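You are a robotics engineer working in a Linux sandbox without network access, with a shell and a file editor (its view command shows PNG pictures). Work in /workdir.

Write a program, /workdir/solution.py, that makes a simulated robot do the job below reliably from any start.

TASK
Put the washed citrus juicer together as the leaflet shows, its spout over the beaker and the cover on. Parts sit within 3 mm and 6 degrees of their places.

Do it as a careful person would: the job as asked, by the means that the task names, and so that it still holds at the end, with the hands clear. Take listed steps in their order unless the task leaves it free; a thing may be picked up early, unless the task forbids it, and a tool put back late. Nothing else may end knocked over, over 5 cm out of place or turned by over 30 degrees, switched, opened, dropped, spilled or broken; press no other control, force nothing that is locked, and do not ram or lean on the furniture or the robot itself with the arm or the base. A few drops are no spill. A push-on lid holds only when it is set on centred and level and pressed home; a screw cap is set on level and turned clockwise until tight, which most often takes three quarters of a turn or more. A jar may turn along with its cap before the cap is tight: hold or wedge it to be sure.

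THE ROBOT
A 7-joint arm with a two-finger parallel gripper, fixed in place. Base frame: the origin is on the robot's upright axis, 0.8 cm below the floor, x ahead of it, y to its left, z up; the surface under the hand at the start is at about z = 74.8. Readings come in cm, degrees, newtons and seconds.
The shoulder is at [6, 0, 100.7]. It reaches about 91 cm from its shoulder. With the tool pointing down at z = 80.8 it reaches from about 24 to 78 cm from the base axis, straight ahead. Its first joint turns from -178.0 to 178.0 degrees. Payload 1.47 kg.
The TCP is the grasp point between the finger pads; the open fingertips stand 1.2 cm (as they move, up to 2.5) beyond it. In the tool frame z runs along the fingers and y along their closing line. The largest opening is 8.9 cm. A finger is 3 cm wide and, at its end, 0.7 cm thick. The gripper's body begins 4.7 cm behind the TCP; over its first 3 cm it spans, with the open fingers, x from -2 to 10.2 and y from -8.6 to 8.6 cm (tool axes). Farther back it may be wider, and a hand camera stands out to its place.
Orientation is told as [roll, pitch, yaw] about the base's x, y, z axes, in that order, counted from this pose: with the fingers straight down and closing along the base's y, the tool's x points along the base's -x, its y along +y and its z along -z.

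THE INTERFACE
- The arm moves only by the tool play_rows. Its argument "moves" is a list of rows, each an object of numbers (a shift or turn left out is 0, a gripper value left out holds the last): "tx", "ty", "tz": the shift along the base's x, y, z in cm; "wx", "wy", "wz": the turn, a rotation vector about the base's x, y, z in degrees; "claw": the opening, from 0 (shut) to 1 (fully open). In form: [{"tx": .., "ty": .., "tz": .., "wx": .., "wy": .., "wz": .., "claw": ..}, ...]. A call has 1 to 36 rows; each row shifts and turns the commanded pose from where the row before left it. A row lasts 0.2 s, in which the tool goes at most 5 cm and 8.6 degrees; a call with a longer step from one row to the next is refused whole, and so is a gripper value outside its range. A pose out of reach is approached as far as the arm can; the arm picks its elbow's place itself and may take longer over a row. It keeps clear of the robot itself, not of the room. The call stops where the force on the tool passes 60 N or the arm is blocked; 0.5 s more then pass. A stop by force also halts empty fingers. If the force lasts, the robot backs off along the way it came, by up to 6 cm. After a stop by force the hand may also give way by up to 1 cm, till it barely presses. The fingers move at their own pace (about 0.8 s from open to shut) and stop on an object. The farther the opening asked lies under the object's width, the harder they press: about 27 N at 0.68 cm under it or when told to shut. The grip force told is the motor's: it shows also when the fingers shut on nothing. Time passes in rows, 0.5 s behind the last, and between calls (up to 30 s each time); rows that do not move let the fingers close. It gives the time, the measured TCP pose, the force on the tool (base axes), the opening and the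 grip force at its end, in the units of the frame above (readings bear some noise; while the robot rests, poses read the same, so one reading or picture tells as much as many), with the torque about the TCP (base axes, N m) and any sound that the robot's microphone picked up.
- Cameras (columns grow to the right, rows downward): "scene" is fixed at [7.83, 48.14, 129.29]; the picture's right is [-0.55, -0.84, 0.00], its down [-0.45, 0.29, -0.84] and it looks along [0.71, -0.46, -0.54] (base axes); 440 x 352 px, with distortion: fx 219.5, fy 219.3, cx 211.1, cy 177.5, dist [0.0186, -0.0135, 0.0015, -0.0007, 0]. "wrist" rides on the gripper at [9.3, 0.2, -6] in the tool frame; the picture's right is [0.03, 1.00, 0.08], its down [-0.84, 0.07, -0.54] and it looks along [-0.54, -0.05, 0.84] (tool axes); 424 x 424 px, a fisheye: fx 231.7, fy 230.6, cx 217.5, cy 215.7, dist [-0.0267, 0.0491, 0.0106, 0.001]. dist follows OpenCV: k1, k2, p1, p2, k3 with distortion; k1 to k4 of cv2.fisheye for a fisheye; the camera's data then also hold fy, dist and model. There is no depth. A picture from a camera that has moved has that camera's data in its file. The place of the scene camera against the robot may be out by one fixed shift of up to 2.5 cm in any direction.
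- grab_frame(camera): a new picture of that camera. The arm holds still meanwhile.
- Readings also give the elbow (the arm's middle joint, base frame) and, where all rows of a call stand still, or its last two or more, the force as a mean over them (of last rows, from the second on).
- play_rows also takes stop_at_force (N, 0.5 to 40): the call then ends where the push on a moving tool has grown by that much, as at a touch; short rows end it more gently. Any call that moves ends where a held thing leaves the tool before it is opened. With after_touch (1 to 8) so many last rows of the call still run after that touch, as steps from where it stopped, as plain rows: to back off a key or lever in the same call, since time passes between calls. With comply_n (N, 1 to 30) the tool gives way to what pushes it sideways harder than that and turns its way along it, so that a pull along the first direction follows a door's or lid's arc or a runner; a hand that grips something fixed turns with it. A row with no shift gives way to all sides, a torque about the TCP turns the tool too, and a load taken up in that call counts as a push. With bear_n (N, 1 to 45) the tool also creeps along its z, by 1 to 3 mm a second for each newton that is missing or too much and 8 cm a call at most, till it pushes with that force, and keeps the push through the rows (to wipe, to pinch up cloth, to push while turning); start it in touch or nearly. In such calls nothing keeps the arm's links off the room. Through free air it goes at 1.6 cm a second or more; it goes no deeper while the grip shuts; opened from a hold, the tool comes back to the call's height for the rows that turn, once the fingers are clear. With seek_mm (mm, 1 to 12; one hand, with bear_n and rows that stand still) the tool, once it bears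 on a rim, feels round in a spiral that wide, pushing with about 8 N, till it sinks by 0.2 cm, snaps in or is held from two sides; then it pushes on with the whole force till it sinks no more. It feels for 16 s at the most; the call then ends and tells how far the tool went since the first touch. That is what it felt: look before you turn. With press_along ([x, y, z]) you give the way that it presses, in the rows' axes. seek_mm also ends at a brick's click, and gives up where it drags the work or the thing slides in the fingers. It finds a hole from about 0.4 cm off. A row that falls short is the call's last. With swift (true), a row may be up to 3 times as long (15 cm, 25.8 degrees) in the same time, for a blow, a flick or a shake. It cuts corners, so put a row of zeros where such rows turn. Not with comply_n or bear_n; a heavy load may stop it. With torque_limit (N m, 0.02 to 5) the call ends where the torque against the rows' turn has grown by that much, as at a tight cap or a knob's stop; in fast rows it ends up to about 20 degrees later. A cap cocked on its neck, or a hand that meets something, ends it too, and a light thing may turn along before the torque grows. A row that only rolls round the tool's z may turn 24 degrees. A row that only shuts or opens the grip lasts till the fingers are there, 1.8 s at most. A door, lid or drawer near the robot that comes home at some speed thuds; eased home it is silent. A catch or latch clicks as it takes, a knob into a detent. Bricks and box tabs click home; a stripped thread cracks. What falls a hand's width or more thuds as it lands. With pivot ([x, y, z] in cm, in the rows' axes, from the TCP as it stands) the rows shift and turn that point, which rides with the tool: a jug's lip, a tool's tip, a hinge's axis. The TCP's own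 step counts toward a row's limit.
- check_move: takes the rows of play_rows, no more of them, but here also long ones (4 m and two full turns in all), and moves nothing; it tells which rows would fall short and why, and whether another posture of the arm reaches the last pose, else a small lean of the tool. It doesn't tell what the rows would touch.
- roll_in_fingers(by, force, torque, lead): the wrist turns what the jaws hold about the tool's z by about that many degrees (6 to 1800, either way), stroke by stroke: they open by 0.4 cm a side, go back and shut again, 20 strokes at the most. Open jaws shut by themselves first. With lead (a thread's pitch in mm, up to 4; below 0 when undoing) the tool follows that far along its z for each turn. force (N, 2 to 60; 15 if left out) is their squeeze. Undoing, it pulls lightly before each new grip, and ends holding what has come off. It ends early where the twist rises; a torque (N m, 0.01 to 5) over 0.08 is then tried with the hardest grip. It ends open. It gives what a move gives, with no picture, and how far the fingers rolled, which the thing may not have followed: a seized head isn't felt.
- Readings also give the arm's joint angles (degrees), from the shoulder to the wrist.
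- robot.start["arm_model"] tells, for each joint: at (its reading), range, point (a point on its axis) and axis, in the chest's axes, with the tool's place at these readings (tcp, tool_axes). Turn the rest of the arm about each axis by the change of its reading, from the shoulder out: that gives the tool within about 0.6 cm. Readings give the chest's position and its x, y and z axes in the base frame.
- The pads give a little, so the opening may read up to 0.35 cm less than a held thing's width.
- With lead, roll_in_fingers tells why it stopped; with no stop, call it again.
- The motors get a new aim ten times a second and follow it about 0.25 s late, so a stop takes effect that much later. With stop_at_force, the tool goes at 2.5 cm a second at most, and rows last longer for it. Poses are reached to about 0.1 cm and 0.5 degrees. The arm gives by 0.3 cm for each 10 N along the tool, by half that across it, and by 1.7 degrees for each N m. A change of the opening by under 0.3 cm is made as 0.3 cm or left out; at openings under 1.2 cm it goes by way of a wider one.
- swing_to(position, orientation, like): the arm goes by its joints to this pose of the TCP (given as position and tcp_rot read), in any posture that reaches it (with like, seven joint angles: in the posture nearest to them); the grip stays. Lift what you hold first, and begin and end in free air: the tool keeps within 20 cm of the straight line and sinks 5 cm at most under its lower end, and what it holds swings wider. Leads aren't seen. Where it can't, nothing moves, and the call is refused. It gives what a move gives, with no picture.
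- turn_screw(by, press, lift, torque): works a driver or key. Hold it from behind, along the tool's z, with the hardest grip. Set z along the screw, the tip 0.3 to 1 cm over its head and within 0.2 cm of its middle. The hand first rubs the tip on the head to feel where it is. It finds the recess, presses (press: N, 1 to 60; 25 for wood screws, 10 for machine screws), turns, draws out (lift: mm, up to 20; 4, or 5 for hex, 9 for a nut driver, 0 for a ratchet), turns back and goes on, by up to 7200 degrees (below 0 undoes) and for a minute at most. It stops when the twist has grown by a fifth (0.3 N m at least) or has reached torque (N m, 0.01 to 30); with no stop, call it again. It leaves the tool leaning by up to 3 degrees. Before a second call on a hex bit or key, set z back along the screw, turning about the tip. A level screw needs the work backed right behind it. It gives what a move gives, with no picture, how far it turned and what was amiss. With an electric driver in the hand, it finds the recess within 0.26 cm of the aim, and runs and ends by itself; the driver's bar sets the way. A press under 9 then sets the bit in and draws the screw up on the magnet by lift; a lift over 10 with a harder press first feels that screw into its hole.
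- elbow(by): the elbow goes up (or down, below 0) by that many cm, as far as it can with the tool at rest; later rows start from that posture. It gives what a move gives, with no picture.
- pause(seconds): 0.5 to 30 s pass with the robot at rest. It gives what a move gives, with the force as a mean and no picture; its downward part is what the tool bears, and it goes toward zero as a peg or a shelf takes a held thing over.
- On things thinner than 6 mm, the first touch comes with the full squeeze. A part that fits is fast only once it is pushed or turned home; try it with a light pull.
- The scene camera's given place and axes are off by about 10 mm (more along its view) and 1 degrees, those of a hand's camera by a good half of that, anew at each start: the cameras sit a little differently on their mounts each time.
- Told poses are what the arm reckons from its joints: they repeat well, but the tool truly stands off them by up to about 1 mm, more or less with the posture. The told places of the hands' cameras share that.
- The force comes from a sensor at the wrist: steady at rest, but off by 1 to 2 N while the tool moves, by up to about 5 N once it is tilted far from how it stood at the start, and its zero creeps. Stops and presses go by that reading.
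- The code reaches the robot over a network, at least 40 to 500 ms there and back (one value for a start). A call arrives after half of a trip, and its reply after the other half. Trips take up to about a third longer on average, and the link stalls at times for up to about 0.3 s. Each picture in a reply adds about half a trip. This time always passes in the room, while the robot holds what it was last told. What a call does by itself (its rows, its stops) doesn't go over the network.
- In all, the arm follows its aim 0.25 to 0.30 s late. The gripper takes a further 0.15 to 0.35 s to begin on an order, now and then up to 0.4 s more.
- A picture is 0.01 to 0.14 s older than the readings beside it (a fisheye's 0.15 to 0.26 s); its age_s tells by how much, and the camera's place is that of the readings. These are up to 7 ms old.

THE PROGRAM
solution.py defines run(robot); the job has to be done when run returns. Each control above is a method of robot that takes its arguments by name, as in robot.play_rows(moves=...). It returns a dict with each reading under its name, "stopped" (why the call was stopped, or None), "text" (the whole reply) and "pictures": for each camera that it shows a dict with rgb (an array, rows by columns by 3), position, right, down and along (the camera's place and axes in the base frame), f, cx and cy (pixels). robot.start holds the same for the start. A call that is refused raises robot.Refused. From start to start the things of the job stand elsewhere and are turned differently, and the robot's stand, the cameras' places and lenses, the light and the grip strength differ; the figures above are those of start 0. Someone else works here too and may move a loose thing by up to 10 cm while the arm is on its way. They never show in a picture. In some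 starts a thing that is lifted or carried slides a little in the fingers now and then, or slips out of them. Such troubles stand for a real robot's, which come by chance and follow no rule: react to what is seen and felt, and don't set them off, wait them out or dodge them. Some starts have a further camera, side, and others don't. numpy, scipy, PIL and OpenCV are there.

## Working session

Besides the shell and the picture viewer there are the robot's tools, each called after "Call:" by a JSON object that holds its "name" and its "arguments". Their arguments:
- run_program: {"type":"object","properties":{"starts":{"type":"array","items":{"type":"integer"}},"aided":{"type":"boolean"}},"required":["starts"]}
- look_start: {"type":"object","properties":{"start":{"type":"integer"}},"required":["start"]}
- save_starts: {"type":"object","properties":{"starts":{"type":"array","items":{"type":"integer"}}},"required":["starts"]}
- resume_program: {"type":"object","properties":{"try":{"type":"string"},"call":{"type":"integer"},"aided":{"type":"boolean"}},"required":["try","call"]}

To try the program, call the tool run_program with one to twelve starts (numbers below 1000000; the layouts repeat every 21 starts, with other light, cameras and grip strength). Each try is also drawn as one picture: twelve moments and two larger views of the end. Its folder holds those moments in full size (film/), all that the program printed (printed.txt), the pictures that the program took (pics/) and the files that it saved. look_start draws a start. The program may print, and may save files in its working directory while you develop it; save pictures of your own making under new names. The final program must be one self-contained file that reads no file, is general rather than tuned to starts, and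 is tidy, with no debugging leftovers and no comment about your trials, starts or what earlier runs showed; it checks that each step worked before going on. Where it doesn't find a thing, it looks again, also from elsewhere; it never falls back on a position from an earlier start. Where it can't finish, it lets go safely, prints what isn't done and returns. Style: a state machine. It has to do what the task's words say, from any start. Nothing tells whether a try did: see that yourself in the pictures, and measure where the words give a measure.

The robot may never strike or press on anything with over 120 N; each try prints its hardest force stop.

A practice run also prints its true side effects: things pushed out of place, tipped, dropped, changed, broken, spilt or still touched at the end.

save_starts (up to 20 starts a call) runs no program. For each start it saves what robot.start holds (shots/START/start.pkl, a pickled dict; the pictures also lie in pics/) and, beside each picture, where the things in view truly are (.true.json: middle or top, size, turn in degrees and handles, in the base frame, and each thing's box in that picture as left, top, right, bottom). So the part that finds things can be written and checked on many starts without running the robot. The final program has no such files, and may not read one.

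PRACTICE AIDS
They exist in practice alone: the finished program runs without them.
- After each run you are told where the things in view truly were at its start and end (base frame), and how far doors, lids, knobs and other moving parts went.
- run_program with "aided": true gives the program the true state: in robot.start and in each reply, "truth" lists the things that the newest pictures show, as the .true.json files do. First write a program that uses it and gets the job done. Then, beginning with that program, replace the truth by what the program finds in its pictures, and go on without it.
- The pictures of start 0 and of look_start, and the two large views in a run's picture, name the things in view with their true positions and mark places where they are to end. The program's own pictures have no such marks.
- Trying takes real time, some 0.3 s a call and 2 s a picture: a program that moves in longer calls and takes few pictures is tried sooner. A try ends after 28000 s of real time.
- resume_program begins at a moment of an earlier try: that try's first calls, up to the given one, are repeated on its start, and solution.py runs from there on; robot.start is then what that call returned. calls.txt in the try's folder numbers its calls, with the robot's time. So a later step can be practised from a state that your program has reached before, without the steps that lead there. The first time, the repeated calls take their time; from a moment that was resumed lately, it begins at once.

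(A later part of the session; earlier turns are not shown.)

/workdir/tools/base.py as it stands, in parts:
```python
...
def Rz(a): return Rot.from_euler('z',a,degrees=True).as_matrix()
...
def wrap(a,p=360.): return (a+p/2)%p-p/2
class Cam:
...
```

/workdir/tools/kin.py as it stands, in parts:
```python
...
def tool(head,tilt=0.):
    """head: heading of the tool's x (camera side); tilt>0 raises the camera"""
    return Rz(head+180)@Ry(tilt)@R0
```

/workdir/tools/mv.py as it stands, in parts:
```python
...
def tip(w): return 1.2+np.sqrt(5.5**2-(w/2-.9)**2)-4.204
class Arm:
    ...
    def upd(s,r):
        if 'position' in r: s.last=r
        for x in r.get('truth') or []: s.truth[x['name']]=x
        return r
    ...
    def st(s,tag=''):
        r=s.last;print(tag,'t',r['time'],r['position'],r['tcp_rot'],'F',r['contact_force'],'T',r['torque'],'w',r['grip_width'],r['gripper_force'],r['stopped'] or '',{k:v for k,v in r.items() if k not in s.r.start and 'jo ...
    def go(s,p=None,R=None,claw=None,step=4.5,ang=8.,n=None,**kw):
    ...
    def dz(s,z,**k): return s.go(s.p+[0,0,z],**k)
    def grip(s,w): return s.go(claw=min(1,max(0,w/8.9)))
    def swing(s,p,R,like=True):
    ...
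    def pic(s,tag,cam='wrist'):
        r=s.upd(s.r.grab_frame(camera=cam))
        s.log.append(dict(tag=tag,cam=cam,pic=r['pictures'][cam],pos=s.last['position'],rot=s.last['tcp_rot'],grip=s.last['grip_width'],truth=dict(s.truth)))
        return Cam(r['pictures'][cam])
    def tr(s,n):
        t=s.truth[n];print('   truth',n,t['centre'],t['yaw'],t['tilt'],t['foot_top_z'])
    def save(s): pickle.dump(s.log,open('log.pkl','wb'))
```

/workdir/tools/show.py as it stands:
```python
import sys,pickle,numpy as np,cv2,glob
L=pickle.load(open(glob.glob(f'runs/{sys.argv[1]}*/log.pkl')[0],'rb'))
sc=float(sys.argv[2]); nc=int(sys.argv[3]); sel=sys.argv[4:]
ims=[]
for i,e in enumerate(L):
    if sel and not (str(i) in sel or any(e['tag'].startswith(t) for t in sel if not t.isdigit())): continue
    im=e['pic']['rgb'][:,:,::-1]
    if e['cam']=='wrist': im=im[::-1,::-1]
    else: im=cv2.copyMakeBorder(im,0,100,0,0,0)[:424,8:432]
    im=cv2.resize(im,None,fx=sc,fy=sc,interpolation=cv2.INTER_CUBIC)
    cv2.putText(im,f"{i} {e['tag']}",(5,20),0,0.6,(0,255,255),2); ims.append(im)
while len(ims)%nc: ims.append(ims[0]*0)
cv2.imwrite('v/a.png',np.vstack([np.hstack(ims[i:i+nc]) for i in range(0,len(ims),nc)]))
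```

Call:
{"name": "run_program", "arguments": {"starts": [0], "aided": true}}

```text
start 0: the program ran to its end; ended at 81 s after 45 calls; force stops 1, the hardest at 72 N; side effects: none; picture: runs/007_start0/film.png
truly, at the start (base frame, cm): juicer motor middle [47.5, 5.2, 80.4], turned -77.0 degrees; drip pan middle [52.6, 46.3, 76.0], turned -17.0 degrees; drip grid middle [50.5, 33.9, 76.5], turned -163.0 degrees; juice beaker middle [70.9, -13.4, 78.1], turned -11.0 degrees; drive shaft middle [55.8, -14.0, 78.6], turned 106.0 degrees; juice bowl middle [71.1, -26.3, 77.6], turned 171.0 degrees; pulp strainer middle [57.8, -26.8, 76.1], turned 172.0 degrees; small reamer middle [60.0, -15.5, 76.9], turned 142.0 degrees; large reamer middle [60.0, 27.5, 77.6], turned 30.0 degrees; dust cover middle [65.8, 40.3, 79.2], turned -61.0 degrees
truly, at the end (base frame, cm): juicer motor middle [47.5, 5.2, 80.4], turned -77.0 degrees; drip pan middle [52.6, 46.3, 76.0], turned -17.0 degrees; drip grid middle [50.5, 33.9, 76.5], turned -163.0 degrees; juice beaker middle [70.9, -13.4, 78.1], turned -11.0 degrees; drive shaft middle [53.1, -10.2, 76.3], turned -114.0 degrees; juice bowl middle [71.0, -26.3, 77.6], turned 171.0 degrees; pulp strainer middle [57.8, -26.8, 76.1], turned 172.0 degrees; small reamer middle [60.0, -15.5, 76.9], turned 144.0 degrees; large reamer middle [60.1, 27.5, 77.6], turned 31.0 degrees; dust cover middle [65.8, 40.3, 79.2], turned -61.0 degrees; parts tray middle [59.4, 38.1, 75.5], turned -100.0 degrees; teal t-shirt middle [88.8, 28.7, 79.2], its own corners (two of the hem, then the upper outer ends) [[79.5, 27.0, 75.3], [89.7, 30.7, 75.0], [81.9, 15.2, 76.0], [81.4, 34.1, 74.9]], the middle of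 its top edge [100.2, 26.3, 75.2], 12% lying open
pose is now the measured one'}
at t 30.2 [59.65, -15.44, 77.55] [2.0, 0.1, 69.8] F [0.6, 0.0, 1.2] T [-0.02, 0.01, -0.01] w 5.0 0.3 stopped in row 5: the force on the tool passed its limit at 72 N (the readings are from after the stop); the commanded pose is now the measured one {'stops so far': '1, the hardest at 72 N', 'stopped in row 5': 'the force on the tool passed its limit at 72 N (the readings are from after the stop); the commanded pose is now the measured one'}
grip t 32.1 [59.74, -15.45, 77.74] [2.0, 0.0, 69.9] F [1.7, 0.0, 3.6] T [0.03, 0.05, -0.01] w 3.48 20.3  {'mean force': [1.54, -0.27, 2.55], 'stops so far': '1, the hardest at 72 N'}
   truth small reamer [59.7, -15.5, 76.9] 143.0 0 [75.2, 78.6]
   truth small reamer [59.5, -15.4, 94.7] 143.0 0 [93.0, 96.4]
up t 33.9 [59.61, -15.43, 95.57] [2.2, 0.0, 69.9] F [0.0, -0.2, 0.3] T [0.03, -0.01, 0.0] w 3.48 20.7  {'stops so far': '1, the hardest at 72 N'}
it found no way there; nothing moved
down t 48.1 [60.04, -15.48, 77.8] [0.0, 0.1, 70.2] F [0.2, -0.2, 0.9] T [0.02, 0.03, 0.0] w 3.48 20.8 stopped in row 14: the force on the tool changed by as much as was asked; the commanded pose now lies on the row's line, as far along as the tool got {'stops so far': '1, the hardest at 72 N', 'stopped in row 14': "the force on the tool changed by as much as was asked; the commanded pose now lies on the row's line, as far along as the tool got"}
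at t 55.6 [60.04, 27.47, 77.57] [0.1, 0.1, 80.1] F [0.4, 0.3, 0.4] T [-0.05, 0.06, -0.01] w 6.99 0.0  {'stops so far': '1, the hardest at 72 N'}
grip t 57.6 [60.01, 27.46, 77.54] [0.1, 0.1, 80.1] F [0.1, 0.0, 0.4] T [-0.01, 0.02, -0.01] w 5.37 18.6  {'mean force': [0.15, 0.07, 0.44], 'stops so far': '1, the hardest at 72 N'}
   truth large reamer [60.0, 27.5, 77.6] 30.0 0 [75.2, 80.1]
   truth large reamer [60.0, 27.6, 95.6] 30.0 0 [93.1, 98.0]
up t 59.9 [60.04, 27.58, 95.49] [0.1, 0.1, 80.1] F [-0.1, 0.5, 0.0] T [-0.08, -0.01, 0.0] w 5.37 18.5  {'stops so far': '1, the hardest at 72 N'}
it found no way there; nothing moved
down t 77.1 [60.05, 27.48, 77.53] [0.1, 0.0, 80.3] F [0.7, -0.2, 0.6] T [0.01, 0.11, 0.0] w 5.37 19.0 stopped in row 14: the force on the tool changed by as much as was asked; the commanded pose now lies on the row's line, as far along as the tool got {'stops so far': '1, the hardest at 72 N', 'stopped in row 14': "the force on the tool changed by as much as was asked; the commanded pose now lies on the row's line, as far along as the tool got"}
```

```bash
cd /workdir; head -9 runs/007_start0/printed.txt | cut -c1-250; cat runs/007_start0/calls.txt | head -20 | tr '\n' ';'; python3 tools/show.py 007 1.2 3
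```

```text
at t 7.6 [55.81, -13.98, 82.94] [0.0, 0.0, 129.9] F [0.3, 0.0, 0.1] T [-0.01, 0.03, 0.01] w 3.05 0.0  
grip t 9.0 [55.81, -13.98, 82.93] [0.0, -0.1, 129.9] F [0.2, 0.0, 0.1] T [0.0, 0.03, 0.0] w 1.0 16.0  {'mean force': [0.18, 0.04, 0.07]}
   truth drive shaft [55.8, -14.0, 78.6] 106.0 0 [75.2, 82.0]
   truth drive shaft [55.8, -14.0, 96.7] 106.0 0 [93.3, 100.1]
up t 10.6 [55.75, -13.97, 100.99] [0.0, 0.0, 129.9] F [0.1, -0.7, 0.0] T [0.1, 0.02, 0.0] w 1.0 16.0  
it found no way there; nothing moved
down t 21.9 [55.85, -13.98, 82.93] [0.2, 0.1, 130.3] F [-0.2, -0.2, 0.7] T [0.03, -0.01, 0.0] w 1.0 16.5 stopped in row 13: the force on the tool changed by as much as was asked; the commanded pose now lies on the row's line, as far along as the tool
UNEXPECTED t 30.2 [59.65, -15.44, 77.55] [2.0, 0.1, 69.8] F [0.6, 0.0, 1.2] T [-0.02, 0.01, -0.01] w 5.0 0.3 stopped in row 5: the force on the tool passed its limit at 72 N (the readings are from after the stop); the commanded pose is now the measur
at t 30.2 [59.65, -15.44, 77.55] [2.0, 0.1, 69.8] F [0.6, 0.0, 1.2] T [-0.02, 0.01, -0.01] w 5.0 0.3 stopped in row 5: the force on the tool passed its limit at 72 N (the readings are from after the stop); the commanded pose is now the measured one {
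1 4.2 s swing_to;2 6.0 s play_rows;3 7.6 s play_rows;4 9.0 s play_rows;5 9.1 s grab_frame;6 10.6 s play_rows;7 10.6 s grab_frame;8 13.7 s swing_to;9 14.6 s swing_to;10 17.6 s swing_to;11 18.9 s play_rows;12 21.9 s play_rows;13 23.4 s play_rows;14 24.8 s play_rows;15 26.8 s swing_to;16 28.2 s play_rows;17 30.2 s play_rows;18 32.1 s play_rows;19 32.3 s grab_frame;20 33.9 s play_rows;
```

View /workdir/v/a.png

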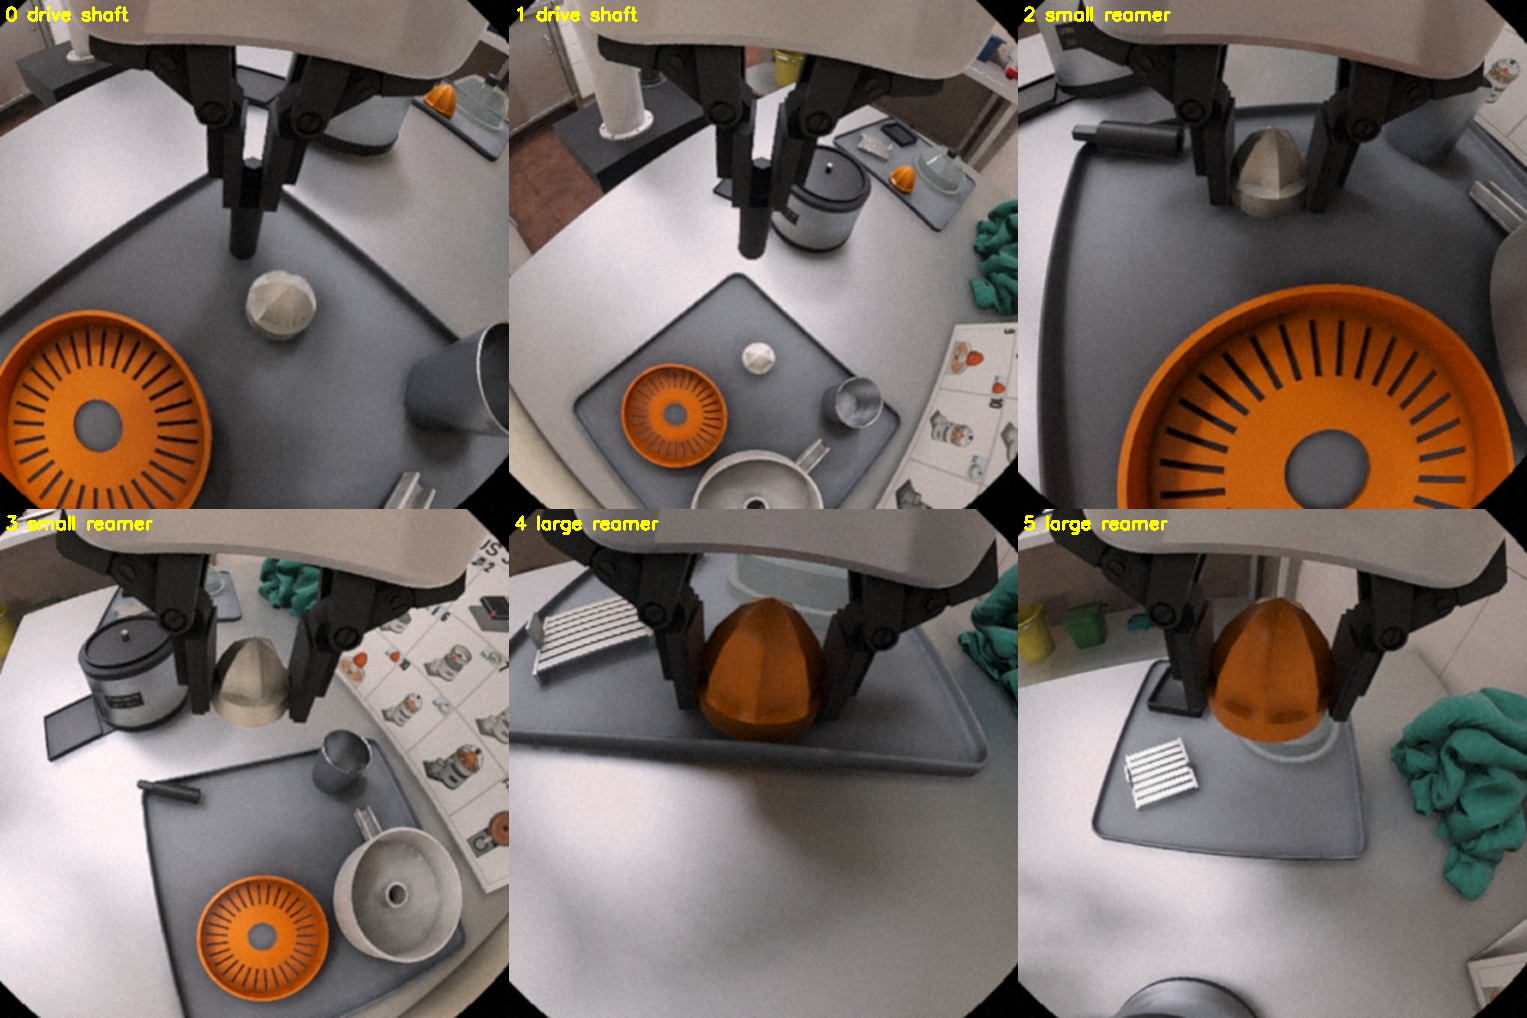

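```bash
cd /workdir; sed -i "s/r\['stopped'\] or '',{k:v for k,v in r.items() if k not in s.r.start and 'joints allow' not in k} or '')/(r['stopped'] or '')[:60],{k:v for k,v in r.items() if k not in s.r.start and 'joints allow' not in k and 'stop' not in k} or '')/" tools/mv.py
cat > tools/e1.py <<'E'
def run(robot):
  a=Arm(robot)
  try:
    T=dict(a.truth);sc=Cam(robot.start['pictures']['scene'])
    m=T['juicer motor'];s=m['size'][1]/22.2;Rm=Rz(m['yaw']);M=np.array(m['centre'])+Rm[:,1]*4.3*s;M[2]=m['foot_top_z'][0]
    for n,w,zt,head,op,z0 in (('drive shaft',0.95*s,5.3*s,-34+90,3.0,11.5),('small reamer',3.6*s,0.25,46-90,5,17.2),('large reamer',5.5*s,.25,11-45,7,19.5)):
        c=np.array(T[n]['centre']);R=tool(head);h=zt+tip(w)
        a.swing([c[0],c[1],101],R);p=np.array([c[0],c[1],T[n]['foot_top_z'][0]+h])
        a.go(p+[0,0,6],claw=op/8.9);a.go(p,step=1);a.grip(w-.7);a.st('grip');a.pic(n);a.tr(n)
        a.dz(22)
        z=-sc.R[2]*[1,1,0];z/=np.linalg.norm(z);z[2]=.25;z/=np.linalg.norm(z);x=np.array([0,0,1.]);x-=z*(x@z);x/=np.linalg.norm(x);Rv=np.c_[x,np.cross(z,x),z]
        try:
            a.swing([48,15,115],tool(95,55))
            a.go(sc.o-z*(18+h),Rv);print(a.last['joint angles'])
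            a.go(sc.o-z*(3+w+h),step=1.);a.pic(n,'scene')
            a.go(a.p+[0,0,-2-w/3],step=1.5);a.pic(n,'scene')
            a.go(sc.o-z*(18+h))
        except robot.Refused as e: print(e)
        a.go([48,15,115],tool(95,55))
        hd=head+wrap(m['yaw']-T[n]['yaw'],60)
        a.swing(M+[0,0,z0*s+h+3],tool(hd));a.dz(-3);a.pic(n);a.tr(n)
        a.dz(-5,step=.14,stop_at_force=4);a.st('touch');print('   base at',(a.m[2]-h-M[2])/s)
        a.go(n=10,bear_n=20);a.st('bear');print('   base at',(a.m[2]-h-M[2])/s)
        a.go(n=10,bear_n=3);a.st('bear')
        a.grip(op);a.dz(8);a.pic(n);a.tr(n)
  finally: a.save()
E
cat tools/base.py tools/kin.py tools/mv.py tools/e1.py > solution.py
```

```text
(no output)
```

Call:
{"name": "run_program", "arguments": {"starts": [3], "aided": true}}

```text
start 3: the program ran to its end; ended at 138 s after 69 calls; force stops 0; side effects: none; picture: runs/008_start3/film.png
truly, at the start (base frame, cm): juicer motor middle [43.7, -1.6, 80.9], turned -59.0 degrees; drip pan middle [50.7, 21.1, 76.3], turned 131.0 degrees; drip grid middle [52.5, 32.0, 76.8], turned -91.0 degrees; juice beaker middle [67.4, -26.4, 78.5], turned -90.0 degrees; drive shaft middle [54.4, -23.7, 78.9], turned -34.0 degrees; juice bowl middle [66.7, 29.3, 77.9], turned -167.0 degrees; pulp strainer middle [56.5, -37.9, 76.3], turned -135.0 degrees; small reamer middle [59.8, -26.0, 77.2], turned 46.0 degrees; large reamer middle [62.2, 17.2, 77.9], turned 11.0 degrees; dust cover middle [70.8, -37.5, 79.6], turned 95.0 degrees
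truly, at the end (base frame, cm): juicer motor middle [43.7, -1.6, 80.9], turned -59.0 degrees; drip pan middle [50.7, 21.1, 76.3], turned 131.0 degrees; drip grid middle [52.5, 32.0, 76.8], turned -91.0 degrees; juice beaker middle [67.4, -26.4, 78.5], turned -90.0 degrees; drive shaft middle [47.5, 0.7, 88.9], turned -58.0 degrees; juice bowl middle [67.5, 29.1, 77.9], turned -174.0 degrees; pulp strainer middle [56.5, -37.9, 76.3], turned -135.0 degrees; large reamer middle [47.8, 0.8, 93.0], turned 1.0 degrees; dust cover middle [70.8, -37.5, 79.6], turned 95.0 degrees; parts tray middle [61.0, 26.9, 75.7], turned -96.0 degrees
 [47.62, 0.75, 93.47] [0.0, 0.0, -149.2] F [0.2, 0.0, 0.6] T [0.01, 0.03, 0.0] w 1.0 19.3 stopped in row 16: the force on the tool changed by as much  
   base at 9.868591638213546
bear t 38.3 [47.72, 0.74, 93.45] [0.3, 0.5, -149.1] F [-5.3, -0.6, 18.8] T [0.03, 0.22, 0.01] w 1.0 19.5  {'mean force': [-5.78, -0.48, 17.99]}
   base at 9.849617279239192
bear t 41.1 [47.66, 0.75, 93.45] [0.3, 0.4, -149.1] F [0.4, -0.3, 3.6] T [0.06, -0.11, 0.01] w 1.0 19.3  {'mean force': [0.06, -0.01, 4.6]}
   truth drive shaft [47.5, 0.7, 88.9] -59.0 0 [85.4, 92.5]
grip t 51.9 [59.79, -26.01, 78.06] [0.1, 0.0, 135.8] F [-0.2, 0.0, 0.2] T [-0.01, -0.02, 0.0] w 3.76 16.0  {'mean force': [-0.18, -0.11, 0.28]}
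   truth small reamer [59.8, -25.9, 77.2] 46.0 0 [75.4, 78.9]
[2.4, 12.9, 2.1, 102.0, 95.0, 112.1, -111.5]
   truth small reamer [47.6, 0.8, 94.9] 61.0 0 [93.1, 96.7]
touch t 80.8 [47.65, 0.74, 93.21] [0.2, 0.0, 151.1] F [-0.3, 0.0, 0.8] T [0.0, -0.03, 0.01] w 3.76 16.4 stopped in row 22: the force on the tool changed by as much  
   base at 14.757472821629648
bear t 83.6 [47.93, 0.73, 93.06] [-0.1, 0.8, 151.0] F [-2.9, -1.4, 18.6] T [-0.07, 0.07, 0.01] w 3.76 16.5  {'mean force': [-3.54, -1.01, 16.89]}
   base at 14.615165129321962
bear t 86.3 [47.62, 0.78, 93.07] [0.1, 0.1, 151.0] F [0.1, -0.4, 2.2] T [0.02, -0.06, 0.01] w 3.76 17.0  {'mean force': [-0.08, -0.41, 4.73]}
   truth small reamer [47.5, 0.8, 92.3] 61.0 0 [90.5, 94.1]
grip t 98.5 [62.37, 17.14, 78.42] [-0.1, 0.3, 146.0] F [-1.3, -2.8, 9.4] T [-0.15, 0.13, 0.04] w 6.44 13.0  {'mean force': [-2.28, -2.45, 10.88]}
   truth large reamer [61.9, 17.0, 78.9] 8.0 26 [74.8, 83.0]
[0.8, 12.7, 4.3, 102.2, 95.2, 111.2, -111.4]
   truth large reamer [47.3, 0.8, 98.5] -3.0 32 [94.2, 102.9]
touch t 126.8 [47.64, 0.67, 95.6] [-0.3, 0.1, 136.2] F [-0.5, -0.3, 2.2] T [0.07, -0.04, 0.01] w 5.43 0.9 stopped in row 21: the force on the tool changed by as much  
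   base at 17.29512565195419
bear t 130.4 [47.71, 0.5, 93.61] [0.1, 0.5, 136.0] F [-4.7, -4.3, 13.7] T [-0.13, 0.19, 0.01] w 5.6 4.9  {'mean force': [-3.51, -2.82, 12.07]}
   base at 15.407176934005479
bear t 133.2 [47.64, 0.63, 93.63] [0.1, 0.1, 136.0] F [-2.0, -2.6, 2.9] T [-0.07, 0.07, 0.01] w 5.64 6.5  {'mean force': [-2.05, -2.75, 4.32]}
UNEXPECTED t 137.1 [47.59, 0.67, 101.53] [0.0, 0.0, 136.1] F [-0.1, -0.1, -0.1] T [0.02, -0.01, 0.0] w 6.64 0.1 stopped in row 2: the held thing left the tool; the commande 
   truth large reamer [47.9, 0.8, 93.0] 1.0 13 [89.8, 96.2]
```

```bash
cd /workdir; head -6 runs/008_start3/printed.txt | cut -c1-250; cat runs/008_start3/calls.txt | tr '\n' ';' | sed 's/play_rows/p/g;s/grab_frame/g/g'; python3 tools/show.py 008 0.9 5
```

```text
grip t 9.1 [54.37, -23.68, 83.46] [-0.1, -0.1, -124.0] F [0.0, -0.3, -0.1] T [0.04, -0.01, 0.0] w 1.0 19.0  {'mean force': [-0.09, -0.14, 0.09]}
   truth drive shaft [54.3, -23.6, 79.0] -34.0 1 [75.4, 82.5]
[-4.8, 17.2, 3.7, 98.3, 92.2, 116.9, -112.0]
   truth drive shaft [47.5, 0.7, 90.7] -59.0 1 [87.1, 94.2]
touch t 35.0 [47.62, 0.75, 93.47] [0.0, 0.0, -149.2] F [0.2, 0.0, 0.6] T [0.01, 0.03, 0.0] w 1.0 19.3 stopped in row 16: the force on the tool changed by as much  
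   base at 9.868591638213546
1 2.9 s swing_to;2 5.0 s p;3 7.0 s p;4 9.1 s p;5 9.4 s g;6 11.3 s p;7 13.3 s swing_to;8 15.7 s p;9 19.2 s p;10 19.4 s g;11 20.7 s p;12 20.9 s g;13 23.9 s p;14 26.3 s p;15 28.9 s swing_to;16 30.7 s p;17 31.0 s g;18 35.0 s p;19 38.3 s p;20 41.1 s p;21 42.7 s p;22 43.9 s p;23 44.1 s g;24 46.1 s swing_to;25 47.9 s p;26 49.9 s p;27 51.9 s p;28 52.2 s g;29 54.9 s p;30 58.5 s swing_to;31 60.8 s p;32 64.0 s p;33 64.3 s g;34 65.7 s p;35 66.0 s g;36 67.4 s p;37 70.4 s p;38 74.3 s swing_to;39 75.4 s p;40 75.7 s g;41 80.8 s p;42 83.6 s p;43 86.3 s p;44 87.7 s p;45 88.9 s p;46 89.1 s g;47 91.8 s swing_to;48 94.2 s p;49 96.7 s p;50 98.5 s p;51 98.8 s g;52 100.6 s p;53 104.8 s swing_to;54 107.2 s p;55 110.7 s p;56 111.0 s g;57 112.5 s p;58 112.7 s g;59 114.2 s p;60 116.5 s p;61 120.6 s swing_to;62 121.6 s p;63 121.8 s g;64 126.8 s p;65 130.4 s p;66 133.2 s p;67 135.8 s p;68 137.1 s p;69 137.3 s g;
```

View /workdir/v/a.png

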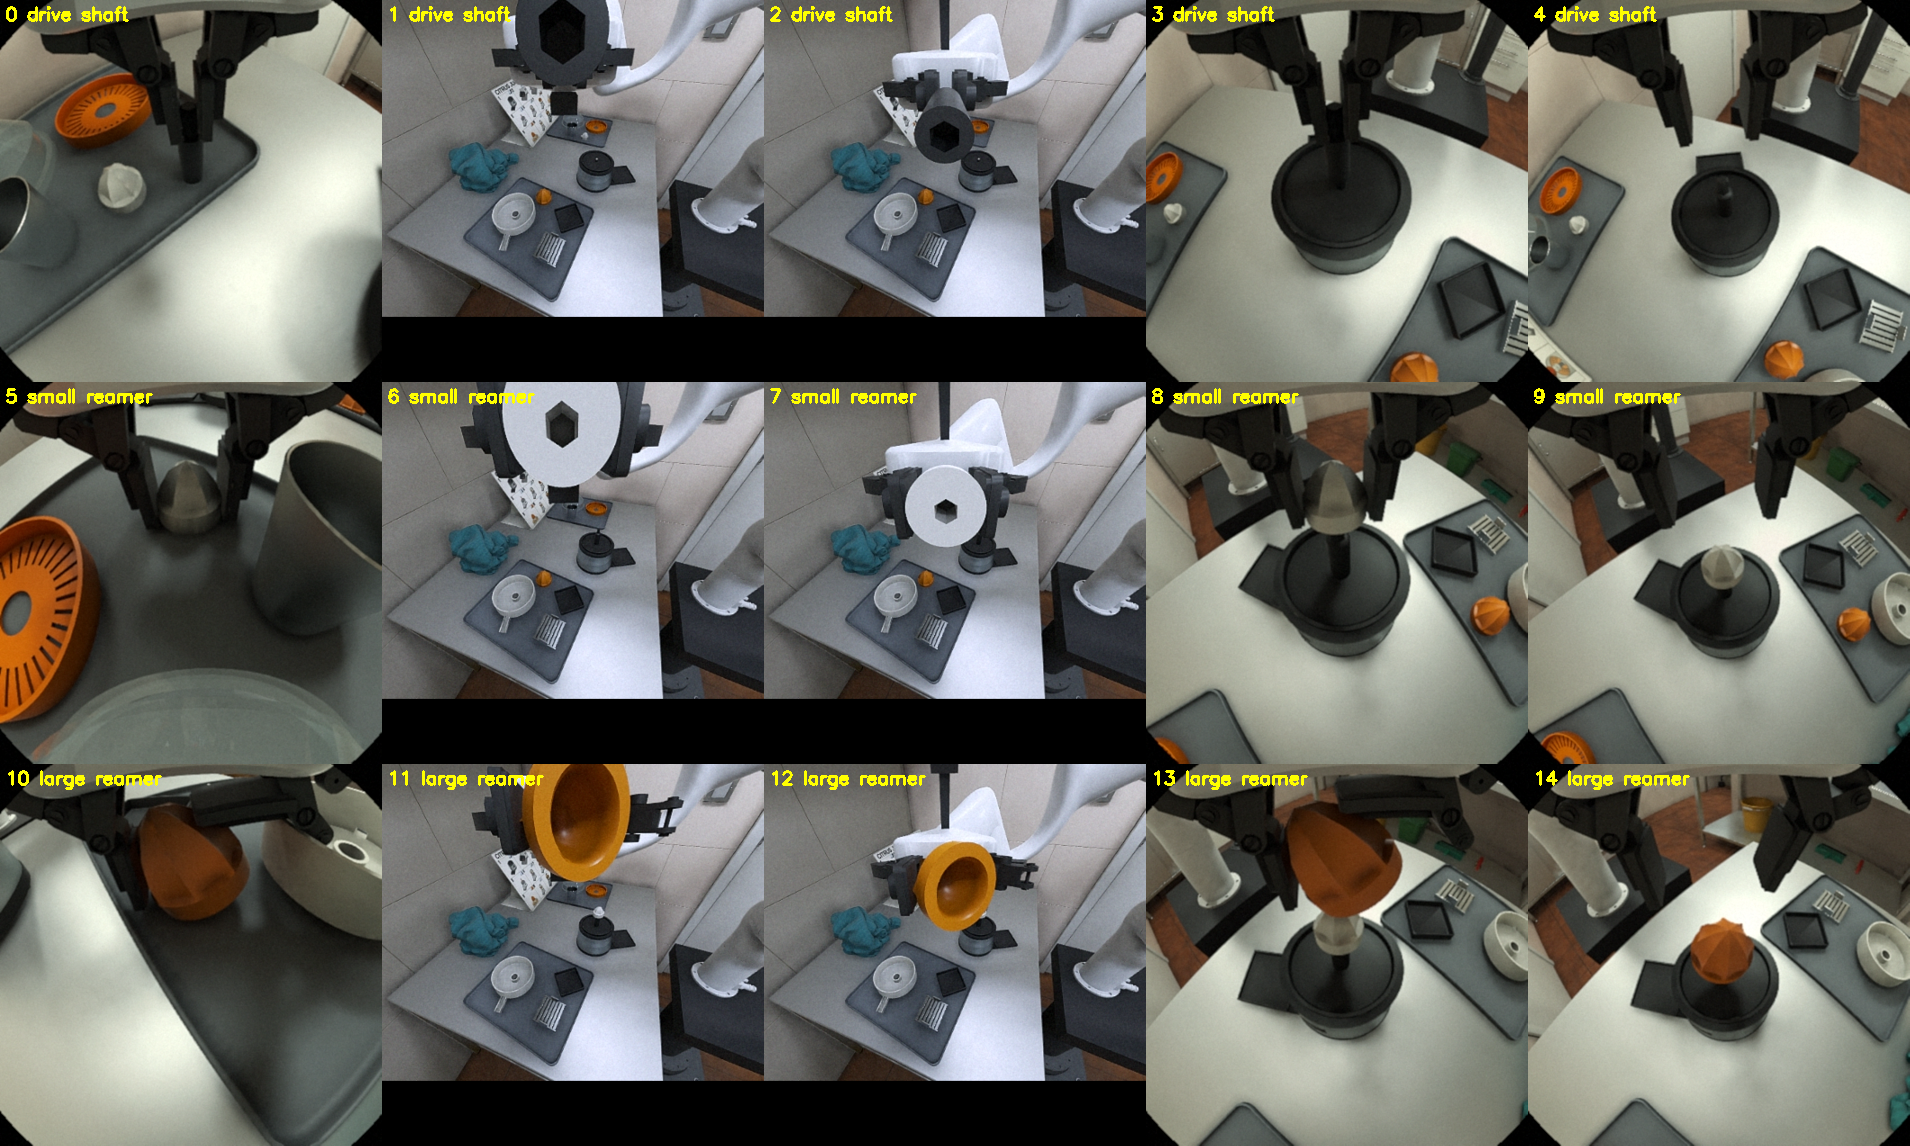

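```bash
cd /workdir; cat > tools/e1.py <<'E'
def run(robot):
    a=Arm(robot);p0=a.p.copy();R=a.R.copy()
    n='drive shaft' if a.last['grip_width']<2 else 'small reamer'
    def tr(): a.upd(robot.check_move(moves=[dict(tz=.1)]));t=a.truth[n];return t['centre'],t['yaw'],t['tilt']
    for dx,dy,yw in ((0,0,0),(0,0,8),(0,0,14),(0,0,20),(0,0,30),(.1,0,0),(-.1,0,0),(0,.1,0),(0,-.1,0),(0,.2,0),(0,-.2,0),(.2,0,0),(-.2,0,0),(0,.3,0),(.3,0,0)):
        a.go(p0+R[:,0]*dx+R[:,1]*dy,Rz(yw)@R)
        a.dz(-3,step=.085,stop_at_force=3)
        print(dx,dy,yw,'dz',(a.m-p0).round(2),a.F,a.last['grip_width'],*tr())
        a.go([a.p[0],a.p[1],p0[2]],step=.5)
E
cat tools/base.py tools/kin.py tools/mv.py tools/e1.py > solution.py
```

```text
(no output)
```

Call:
{"name": "resume_program", "arguments": {"try": "008_start3", "call": 17, "aided": true}}

```text
start 3: the program ran to its end; ended at 128 s after 60 calls; force stops 0; side effects: juicer shaft is still touched; picture: runs/009_start3/film.png
truly, at the start (base frame, cm): juicer motor middle [43.7, -1.6, 80.9], turned -59.0 degrees; drip pan middle [50.7, 21.1, 76.3], turned 131.0 degrees; drip grid middle [52.5, 32.0, 76.8], turned -91.0 degrees; juice beaker middle [67.4, -26.4, 78.5], turned -90.0 degrees; drive shaft middle [54.4, -23.7, 78.9], turned -34.0 degrees; juice bowl middle [66.7, 29.3, 77.9], turned -167.0 degrees; pulp strainer middle [56.5, -37.9, 76.3], turned -135.0 degrees; small reamer middle [59.8, -26.0, 77.2], turned 46.0 degrees; large reamer middle [62.2, 17.2, 77.9], turned 11.0 degrees; dust cover middle [70.8, -37.5, 79.6], turned 95.0 degrees
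truly, at the end (base frame, cm): juicer motor middle [43.7, -1.6, 80.9], turned -59.0 degrees; drip pan middle [50.7, 21.1, 76.3], turned 131.0 degrees; drip grid middle [52.5, 32.0, 76.8], turned -91.0 degrees; juice beaker middle [67.4, -26.4, 78.5], turned -90.0 degrees; drive shaft middle [47.8, 0.8, 90.6], turned -59.0 degrees; juice bowl middle [66.7, 29.3, 77.9], turned -167.0 degrees; pulp strainer middle [56.5, -37.9, 76.3], turned -135.0 degrees; small reamer middle [59.8, -26.0, 77.2], turned 46.0 degrees; large reamer middle [62.2, 17.2, 77.9], turned 11.0 degrees; dust cover middle [70.8, -37.5, 79.6], turned 95.0 degrees; parts tray middle [60.9, 26.9, 75.7], turned -96.0 degrees; parts tray middle [64.8, -34.4, 75.7], turned -89.0 degrees
0 0 0 dz [ 0.07  0.11 -1.71] [-0.2 -0.3  0.6] 1.0 [47.5, 0.8, 88.9] -59.0 0
0 0 8 dz [-0.01  0.01 -0.6 ] [0.6 1.1 0.6] 1.0 [47.4, 0.7, 90.1] -51.0 0
0 0 14 dz [ 0.05  0.06 -0.69] [0.3 0.  0.9] 1.0 [47.5, 0.7, 90.0] -45.0 1
0 0 20 dz [-0.01  0.06 -0.58] [0.3 1.  0.8] 1.0 [47.5, 0.7, 90.1] -39.0 0
0 0 30 dz [ 0.01 -0.06 -0.65] [0.3 0.2 0.6] 1.0 [47.5, 0.7, 90.0] -29.0 1
0.1 0 0 dz [ 0.06 -0.01 -1.71] [-0.4  0.1  0.6] 1.0 [47.5, 0.7, 88.9] -59.0 1
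-0.1 0 0 dz [-0.11 -0.04 -0.64] [0.2 0.5 0.4] 1.0 [47.4, 0.7, 90.0] -59.0 1
0 0.1 0 dz [ 0.02 -0.11 -1.07] [-0.3  0.2 -0.1] 1.0 [47.5, 0.6, 89.6] -59.0 1
0 -0.1 0 dz [-0.01  0.09 -1.68] [-0.1 -0.3  0.3] 1.0 [47.5, 0.8, 89.0] -59.0 1
0 0.2 0 dz [ 0.01 -0.15 -0.77] [-0.3  2.  -0.4] 1.0 [47.5, 0.6, 89.9] -59.0 2
0 -0.2 0 dz [ 0.02  0.1  -1.7 ] [ 0.3 -0.6  0.6] 1.0 [47.5, 0.8, 88.9] -59.0 1
0.2 0 0 dz [ 0.06  0.11 -0.62] [-0.6 -0.8  0.8] 1.0 [47.6, 0.8, 90.0] -59.0 1
-0.2 0 0 dz [-0.1  -0.05 -1.69] [0.5 0.1 0.8] 1.0 [47.4, 0.7, 89.0] -59.0 2
0 0.3 0 dz [ 0.16 -0.31 -0.32] [-0.3 -0.4  0.7] 1.0 [47.7, 0.4, 90.3] -59.0 1
0.3 0 0 dz [ 0.26  0.16 -0.31] [-0.1 -0.1  0.5] 1.0 [47.8, 0.8, 90.3] -59.0 1
```

Call:
{"name": "resume_program", "arguments": {"try": "008_start3", "call": 40, "aided": true}}

```text
start 3: the program ran to its end; ended at 229 s after 60 calls; force stops 0; side effects: juicer small cone is still touched; picture: runs/010_start3/film.png
truly, at the start (base frame, cm): juicer motor middle [43.7, -1.6, 80.9], turned -59.0 degrees; drip pan middle [50.7, 21.1, 76.3], turned 131.0 degrees; drip grid middle [52.5, 32.0, 76.8], turned -91.0 degrees; juice beaker middle [67.4, -26.4, 78.5], turned -90.0 degrees; drive shaft middle [54.4, -23.7, 78.9], turned -34.0 degrees; juice bowl middle [66.7, 29.3, 77.9], turned -167.0 degrees; pulp strainer middle [56.5, -37.9, 76.3], turned -135.0 degrees; small reamer middle [59.8, -26.0, 77.2], turned 46.0 degrees; large reamer middle [62.2, 17.2, 77.9], turned 11.0 degrees; dust cover middle [70.8, -37.5, 79.6], turned 95.0 degrees
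truly, at the end (base frame, cm): juicer motor middle [43.7, -1.6, 80.9], turned -59.0 degrees; drip pan middle [50.7, 21.1, 76.3], turned 131.0 degrees; drip grid middle [52.5, 32.0, 76.8], turned -91.0 degrees; juice beaker middle [67.4, -26.4, 78.5], turned -90.0 degrees; drive shaft middle [47.5, 0.8, 88.9], turned -59.0 degrees; juice bowl middle [66.7, 29.3, 77.9], turned -167.0 degrees; pulp strainer middle [56.5, -37.9, 76.3], turned -135.0 degrees; small reamer middle [47.8, 0.5, 94.9], turned 61.0 degrees; large reamer middle [62.2, 17.2, 77.9], turned 11.0 degrees; dust cover middle [70.8, -37.5, 79.6], turned 95.0 degrees; parts tray middle [60.9, 26.9, 75.7], turned -96.0 degrees; parts tray middle [64.8, -34.4, 75.7], turned -89.0 degrees
0 0 0 dz [ 0.05  0.05 -2.6 ] [-0.6  0.   0.6] 3.76 [47.6, 0.8, 92.3] 61.0 0
0 0 8 dz [ 0.    0.03 -2.61] [-0.3 -0.4  0.2] 3.76 [47.6, 0.8, 92.3] 69.0 0
0 0 14 dz [ 0.02 -0.02 -0.97] [ 0.2 -0.5  0.5] 3.76 [47.6, 0.8, 93.9] 75.0 0
0 0 20 dz [ 0.03  0.   -0.93] [-0.2 -0.1  0.6] 3.76 [47.6, 0.7, 94.0] 81.0 0
0 0 30 dz [-0.04  0.   -0.93] [ 0.2 -0.3  0.8] 3.76 [47.5, 0.7, 94.0] 91.0 0
0.1 0 0 dz [ 0.06  0.   -2.59] [-0.4 -0.3  0.5] 3.76 [47.6, 0.7, 92.3] 61.0 0
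-0.1 0 0 dz [-0.04  0.01 -2.6 ] [-0.3 -0.2  0.8] 3.76 [47.5, 0.8, 92.3] 61.0 0
0 0.1 0 dz [-0.07 -0.1  -2.59] [ 0.  -0.1  0.5] 3.76 [47.5, 0.7, 92.3] 61.0 0
0 -0.1 0 dz [ 0.04  0.06 -2.58] [-0.4 -0.1  0.6] 3.76 [47.6, 0.8, 92.3] 61.0 0
0 0.2 0 dz [-0.05 -0.1  -2.59] [-0.4 -0.1  0.8] 3.76 [47.5, 0.6, 92.3] 61.0 0
0 -0.2 0 dz [ 0.05  0.09 -2.59] [-0.7 -0.3  0.1] 3.76 [47.6, 0.8, 92.3] 61.0 0
0.2 0 0 dz [ 0.12 -0.04 -2.6 ] [-0.5 -0.3  0.7] 3.76 [47.7, 0.7, 92.3] 61.0 0
-0.2 0 0 dz [-0.07  0.04 -2.59] [ 0.1 -0.4  0.6] 3.76 [47.4, 0.8, 92.3] 61.0 0
0 0.3 0 dz [-0.2  -0.16 -2.54] [-0.5 -0.2  0.7] 3.76 [47.4, 0.6, 92.4] 61.0 0
0.3 0 0 dz [ 0.23 -0.17 -2.53] [-0.7 -0.3  0.4] 3.76 [47.8, 0.6, 92.4] 61.0 0
```

```bash
cd /workdir; cat > tools/e1.py <<'E'
def run(robot):
  a=Arm(robot)
  try:
    T=dict(a.truth)
    m=T['juicer motor'];s=m['size'][1]/22.2;Rm=Rz(m['yaw']);M=np.array(m['centre'])+Rm[:,1]*4.3*s;M[2]=m['foot_top_z'][0]
    S=M-Rm[:,1]*11.17*s
    # name,width,tip height,head(obj),offset(obj),open,target,hover z, sym
    for n,w,zt,head,off,op,tg,z0,hd in (
        ('drip pan',7.7*s,0.7,-180,(0,0),8.9,S,1.5,-90),
        ('drip grid',7.0*s,1.75*s,90,(0,0),8.9,S,2.6,-90),
        ('juice beaker',5.2*s,3.8*s,180,(0,0),7.5,S,3.8,-90),
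        ('drive shaft',.95*s,5.3*s,90,(0,0),3,M,11.5,-90+120),
        ('juice bowl',.3,2.9*s,-90,(6.0*s,0),2.5,M,11.5,-90),
        ('pulp strainer',.3,1.0*s,180,(0,-5.55*s),2.,M,15.2,90),
        ('small reamer',3.6*s,.25,-90,(0,0),5,M,17.2,30),
        ('large reamer',5.5*s,.25,-124,(0,0),7,M,18.2,-34),
        ('dust cover',2.3*s,6.75*s,-125,(0,0),5,M,15.5,60)):
        t=T[n];Ro=Rz(t['yaw']);c=np.array(t['centre']);c[2]=t['foot_top_z'][0]
        if 'bowl' in n: c+=Ro[:,1]*1.95*s
        tl=15 if 'cover' in n else 0
        R=tool(t['yaw']+head,tl);g=np.array([*off,zt])-tool(head,tl)[:,2]*tip(w);p=c+Ro@g
        a.swing([p[0],p[1],103],R)
        a.go(p+[0,0,6],claw=op/8.9);a.pic(n+' pre');a.go(p,step=.5,stop_at_force=5);a.st(n);a.grip(w-.7);a.st('grip')
        a.dz(5);a.pic(n+' held');a.tr(n)
        a.dz(19)
        R2=tool(m['yaw']+hd,tl);g2=R2@R.T@Ro@g
        a.swing(tg+g2+[0,0,24],R2);a.go(tg+g2+[0,0,z0*s+6]);a.go(tg+g2+[0,0,z0*s],step=.5,stop_at_force=5);a.st('hover');a.pic(n+' hover');a.tr(n)
        a.dz(-5,step=.14,stop_at_force=5);a.st('touch');print('   base at',(a.m[2]-g2[2]-M[2])/s,'target',tg)
        a.pic(n+' touch');a.tr(n)
        a.grip(min(op,w+1.5));a.dz(8,step=1);a.pic(n+' done');a.tr(n)
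        a.go([a.p[0],a.p[1],103])
  finally: a.save()
E
cat tools/base.py tools/kin.py tools/mv.py tools/e1.py > solution.py
```

```text
(no output)
```

Call:
{"name": "run_program", "arguments": {"starts": [3], "aided": true}}

```text
start 3: the program crashed; ended at 268 s after 145 calls; force stops 0; side effects: none; picture: runs/011_start3/film.png
truly, at the start (base frame, cm): juicer motor middle [43.7, -1.6, 80.9], turned -59.0 degrees; drip pan middle [50.7, 21.1, 76.3], turned 131.0 degrees; drip grid middle [52.5, 32.0, 76.8], turned -91.0 degrees; juice beaker middle [67.4, -26.4, 78.5], turned -90.0 degrees; drive shaft middle [54.4, -23.7, 78.9], turned -34.0 degrees; juice bowl middle [66.7, 29.3, 77.9], turned -167.0 degrees; pulp strainer middle [56.5, -37.9, 76.3], turned -135.0 degrees; small reamer middle [59.8, -26.0, 77.2], turned 46.0 degrees; large reamer middle [62.2, 17.2, 77.9], turned 11.0 degrees; dust cover middle [70.8, -37.5, 79.6], turned 95.0 degrees
truly, at the end (base frame, cm): juicer motor middle [43.7, -1.6, 80.9], turned -59.0 degrees; drip pan middle [37.5, -5.4, 76.6], turned 31.0 degrees; drip grid middle [51.1, 22.9, 76.8], turned -96.0 degrees; juice beaker middle [37.5, -5.3, 79.2], turned 31.0 degrees; juice bowl middle [45.8, -0.2, 87.9], turned -58.0 degrees; pulp strainer middle [47.4, 0.9, 87.8], turned -148.0 degrees; large reamer middle [47.6, 0.8, 93.1], turned 32.0 degrees; dust cover middle [70.8, -37.5, 79.6], turned 95.0 degrees; parts tray middle [60.9, 26.9, 75.7], turned -96.0 degrees
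5 [59.81, -26.0, 78.07] [0.0, 0.0, 136.2] F [-0.3, -0.2, -0.2] T [0.01, -0.03, -0.01] w 5.01 0.0  
grip t 212.6 [59.81, -26.0, 78.11] [0.0, 0.0, 136.2] F [-0.2, 0.0, 0.2] T [0.0, -0.02, -0.01] w 3.76 16.8  {'mean force': [-0.27, -0.16, 0.16]}
   truth small reamer [59.8, -25.9, 82.2] 46.0 0 [80.4, 83.9]
hover t 222.9 [47.6, 0.71, 95.8] [-0.1, 0.0, 150.9] F [0.0, 0.0, 0.1] T [-0.01, -0.01, 0.0] w 3.76 16.7  
   truth small reamer [47.5, 0.7, 94.8] 61.0 0 [93.0, 96.6]
touch t 228.3 [47.63, 0.68, 93.25] [-0.1, 0.0, 150.9] F [-0.1, -0.2, 0.4] T [0.03, 0.01, 0.0] w 3.76 16.9 stopped in row 22: the force on the tool changed by as much  
   base at 14.79542153957837 target [47.59  0.73 75.  ]
   truth small reamer [47.6, 0.8, 92.3] 61.0 0 [90.5, 94.1]
   truth small reamer [47.6, 0.8, 92.3] 61.0 0 [90.5, 94.1]
large reamer t 241.9 [62.22, 17.2, 77.73] [0.0, 0.1, 66.9] F [-0.1, -0.3, 0.0] T [0.05, 0.0, 0.0] w 6.96 0.1  
grip t 244.0 [62.21, 17.19, 77.74] [0.0, 0.1, 66.9] F [-0.1, -0.4, 0.4] T [0.06, 0.0, -0.01] w 5.72 16.6  {'mean force': [-0.05, -0.55, 0.15]}
   truth large reamer [62.1, 17.3, 83.0] 12.0 0 [80.4, 85.6]
hover t 255.0 [47.64, 0.73, 96.56] [0.1, -0.1, 87.0] F [-0.2, -0.6, -0.2] T [0.08, -0.02, 0.0] w 5.72 16.6  
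   truth large reamer [47.6, 0.8, 96.8] 32.0 0 [94.2, 99.4]
touch t 262.1 [47.74, 0.76, 92.87] [-0.1, -0.1, 87.0] F [-0.2, -0.5, 0.4] T [0.05, -0.03, 0.0] w 5.72 16.8 stopped in row 30: the force on the tool changed by as much  
   base at 14.705125651954202 target [47.59  0.73 75.  ]
   truth large reamer [47.6, 0.8, 93.1] 32.0 1 [90.5, 95.7]
   truth large reamer [47.6, 0.8, 93.1] 32.0 0 [90.5, 95.7]
Traceback (most recent call last):
  File "solution.py", line 143, in run
    a.swing([p[0],p[1],103],R)
    ~~~~~~~^^^^^^^^^^^^^^^^^^^
  File "solution.py", line 112, in swing
    r=s.upd(s.r.swing_to(position=[float(x) for x in p],orientation=[float(x) for x in rpy_of(R)],**kw)); s.p,s.R=p,R
            ~~~~~~~~~~~~^^^^^^^^^^^^^^^^^^^^^^^^^^^^^^^^^^^^^^^^^^^^^^^^^^^^^^^^^^^^^^^^^^^^^^^^^^^^^^^
Refused: it found no way there; nothing moved
```

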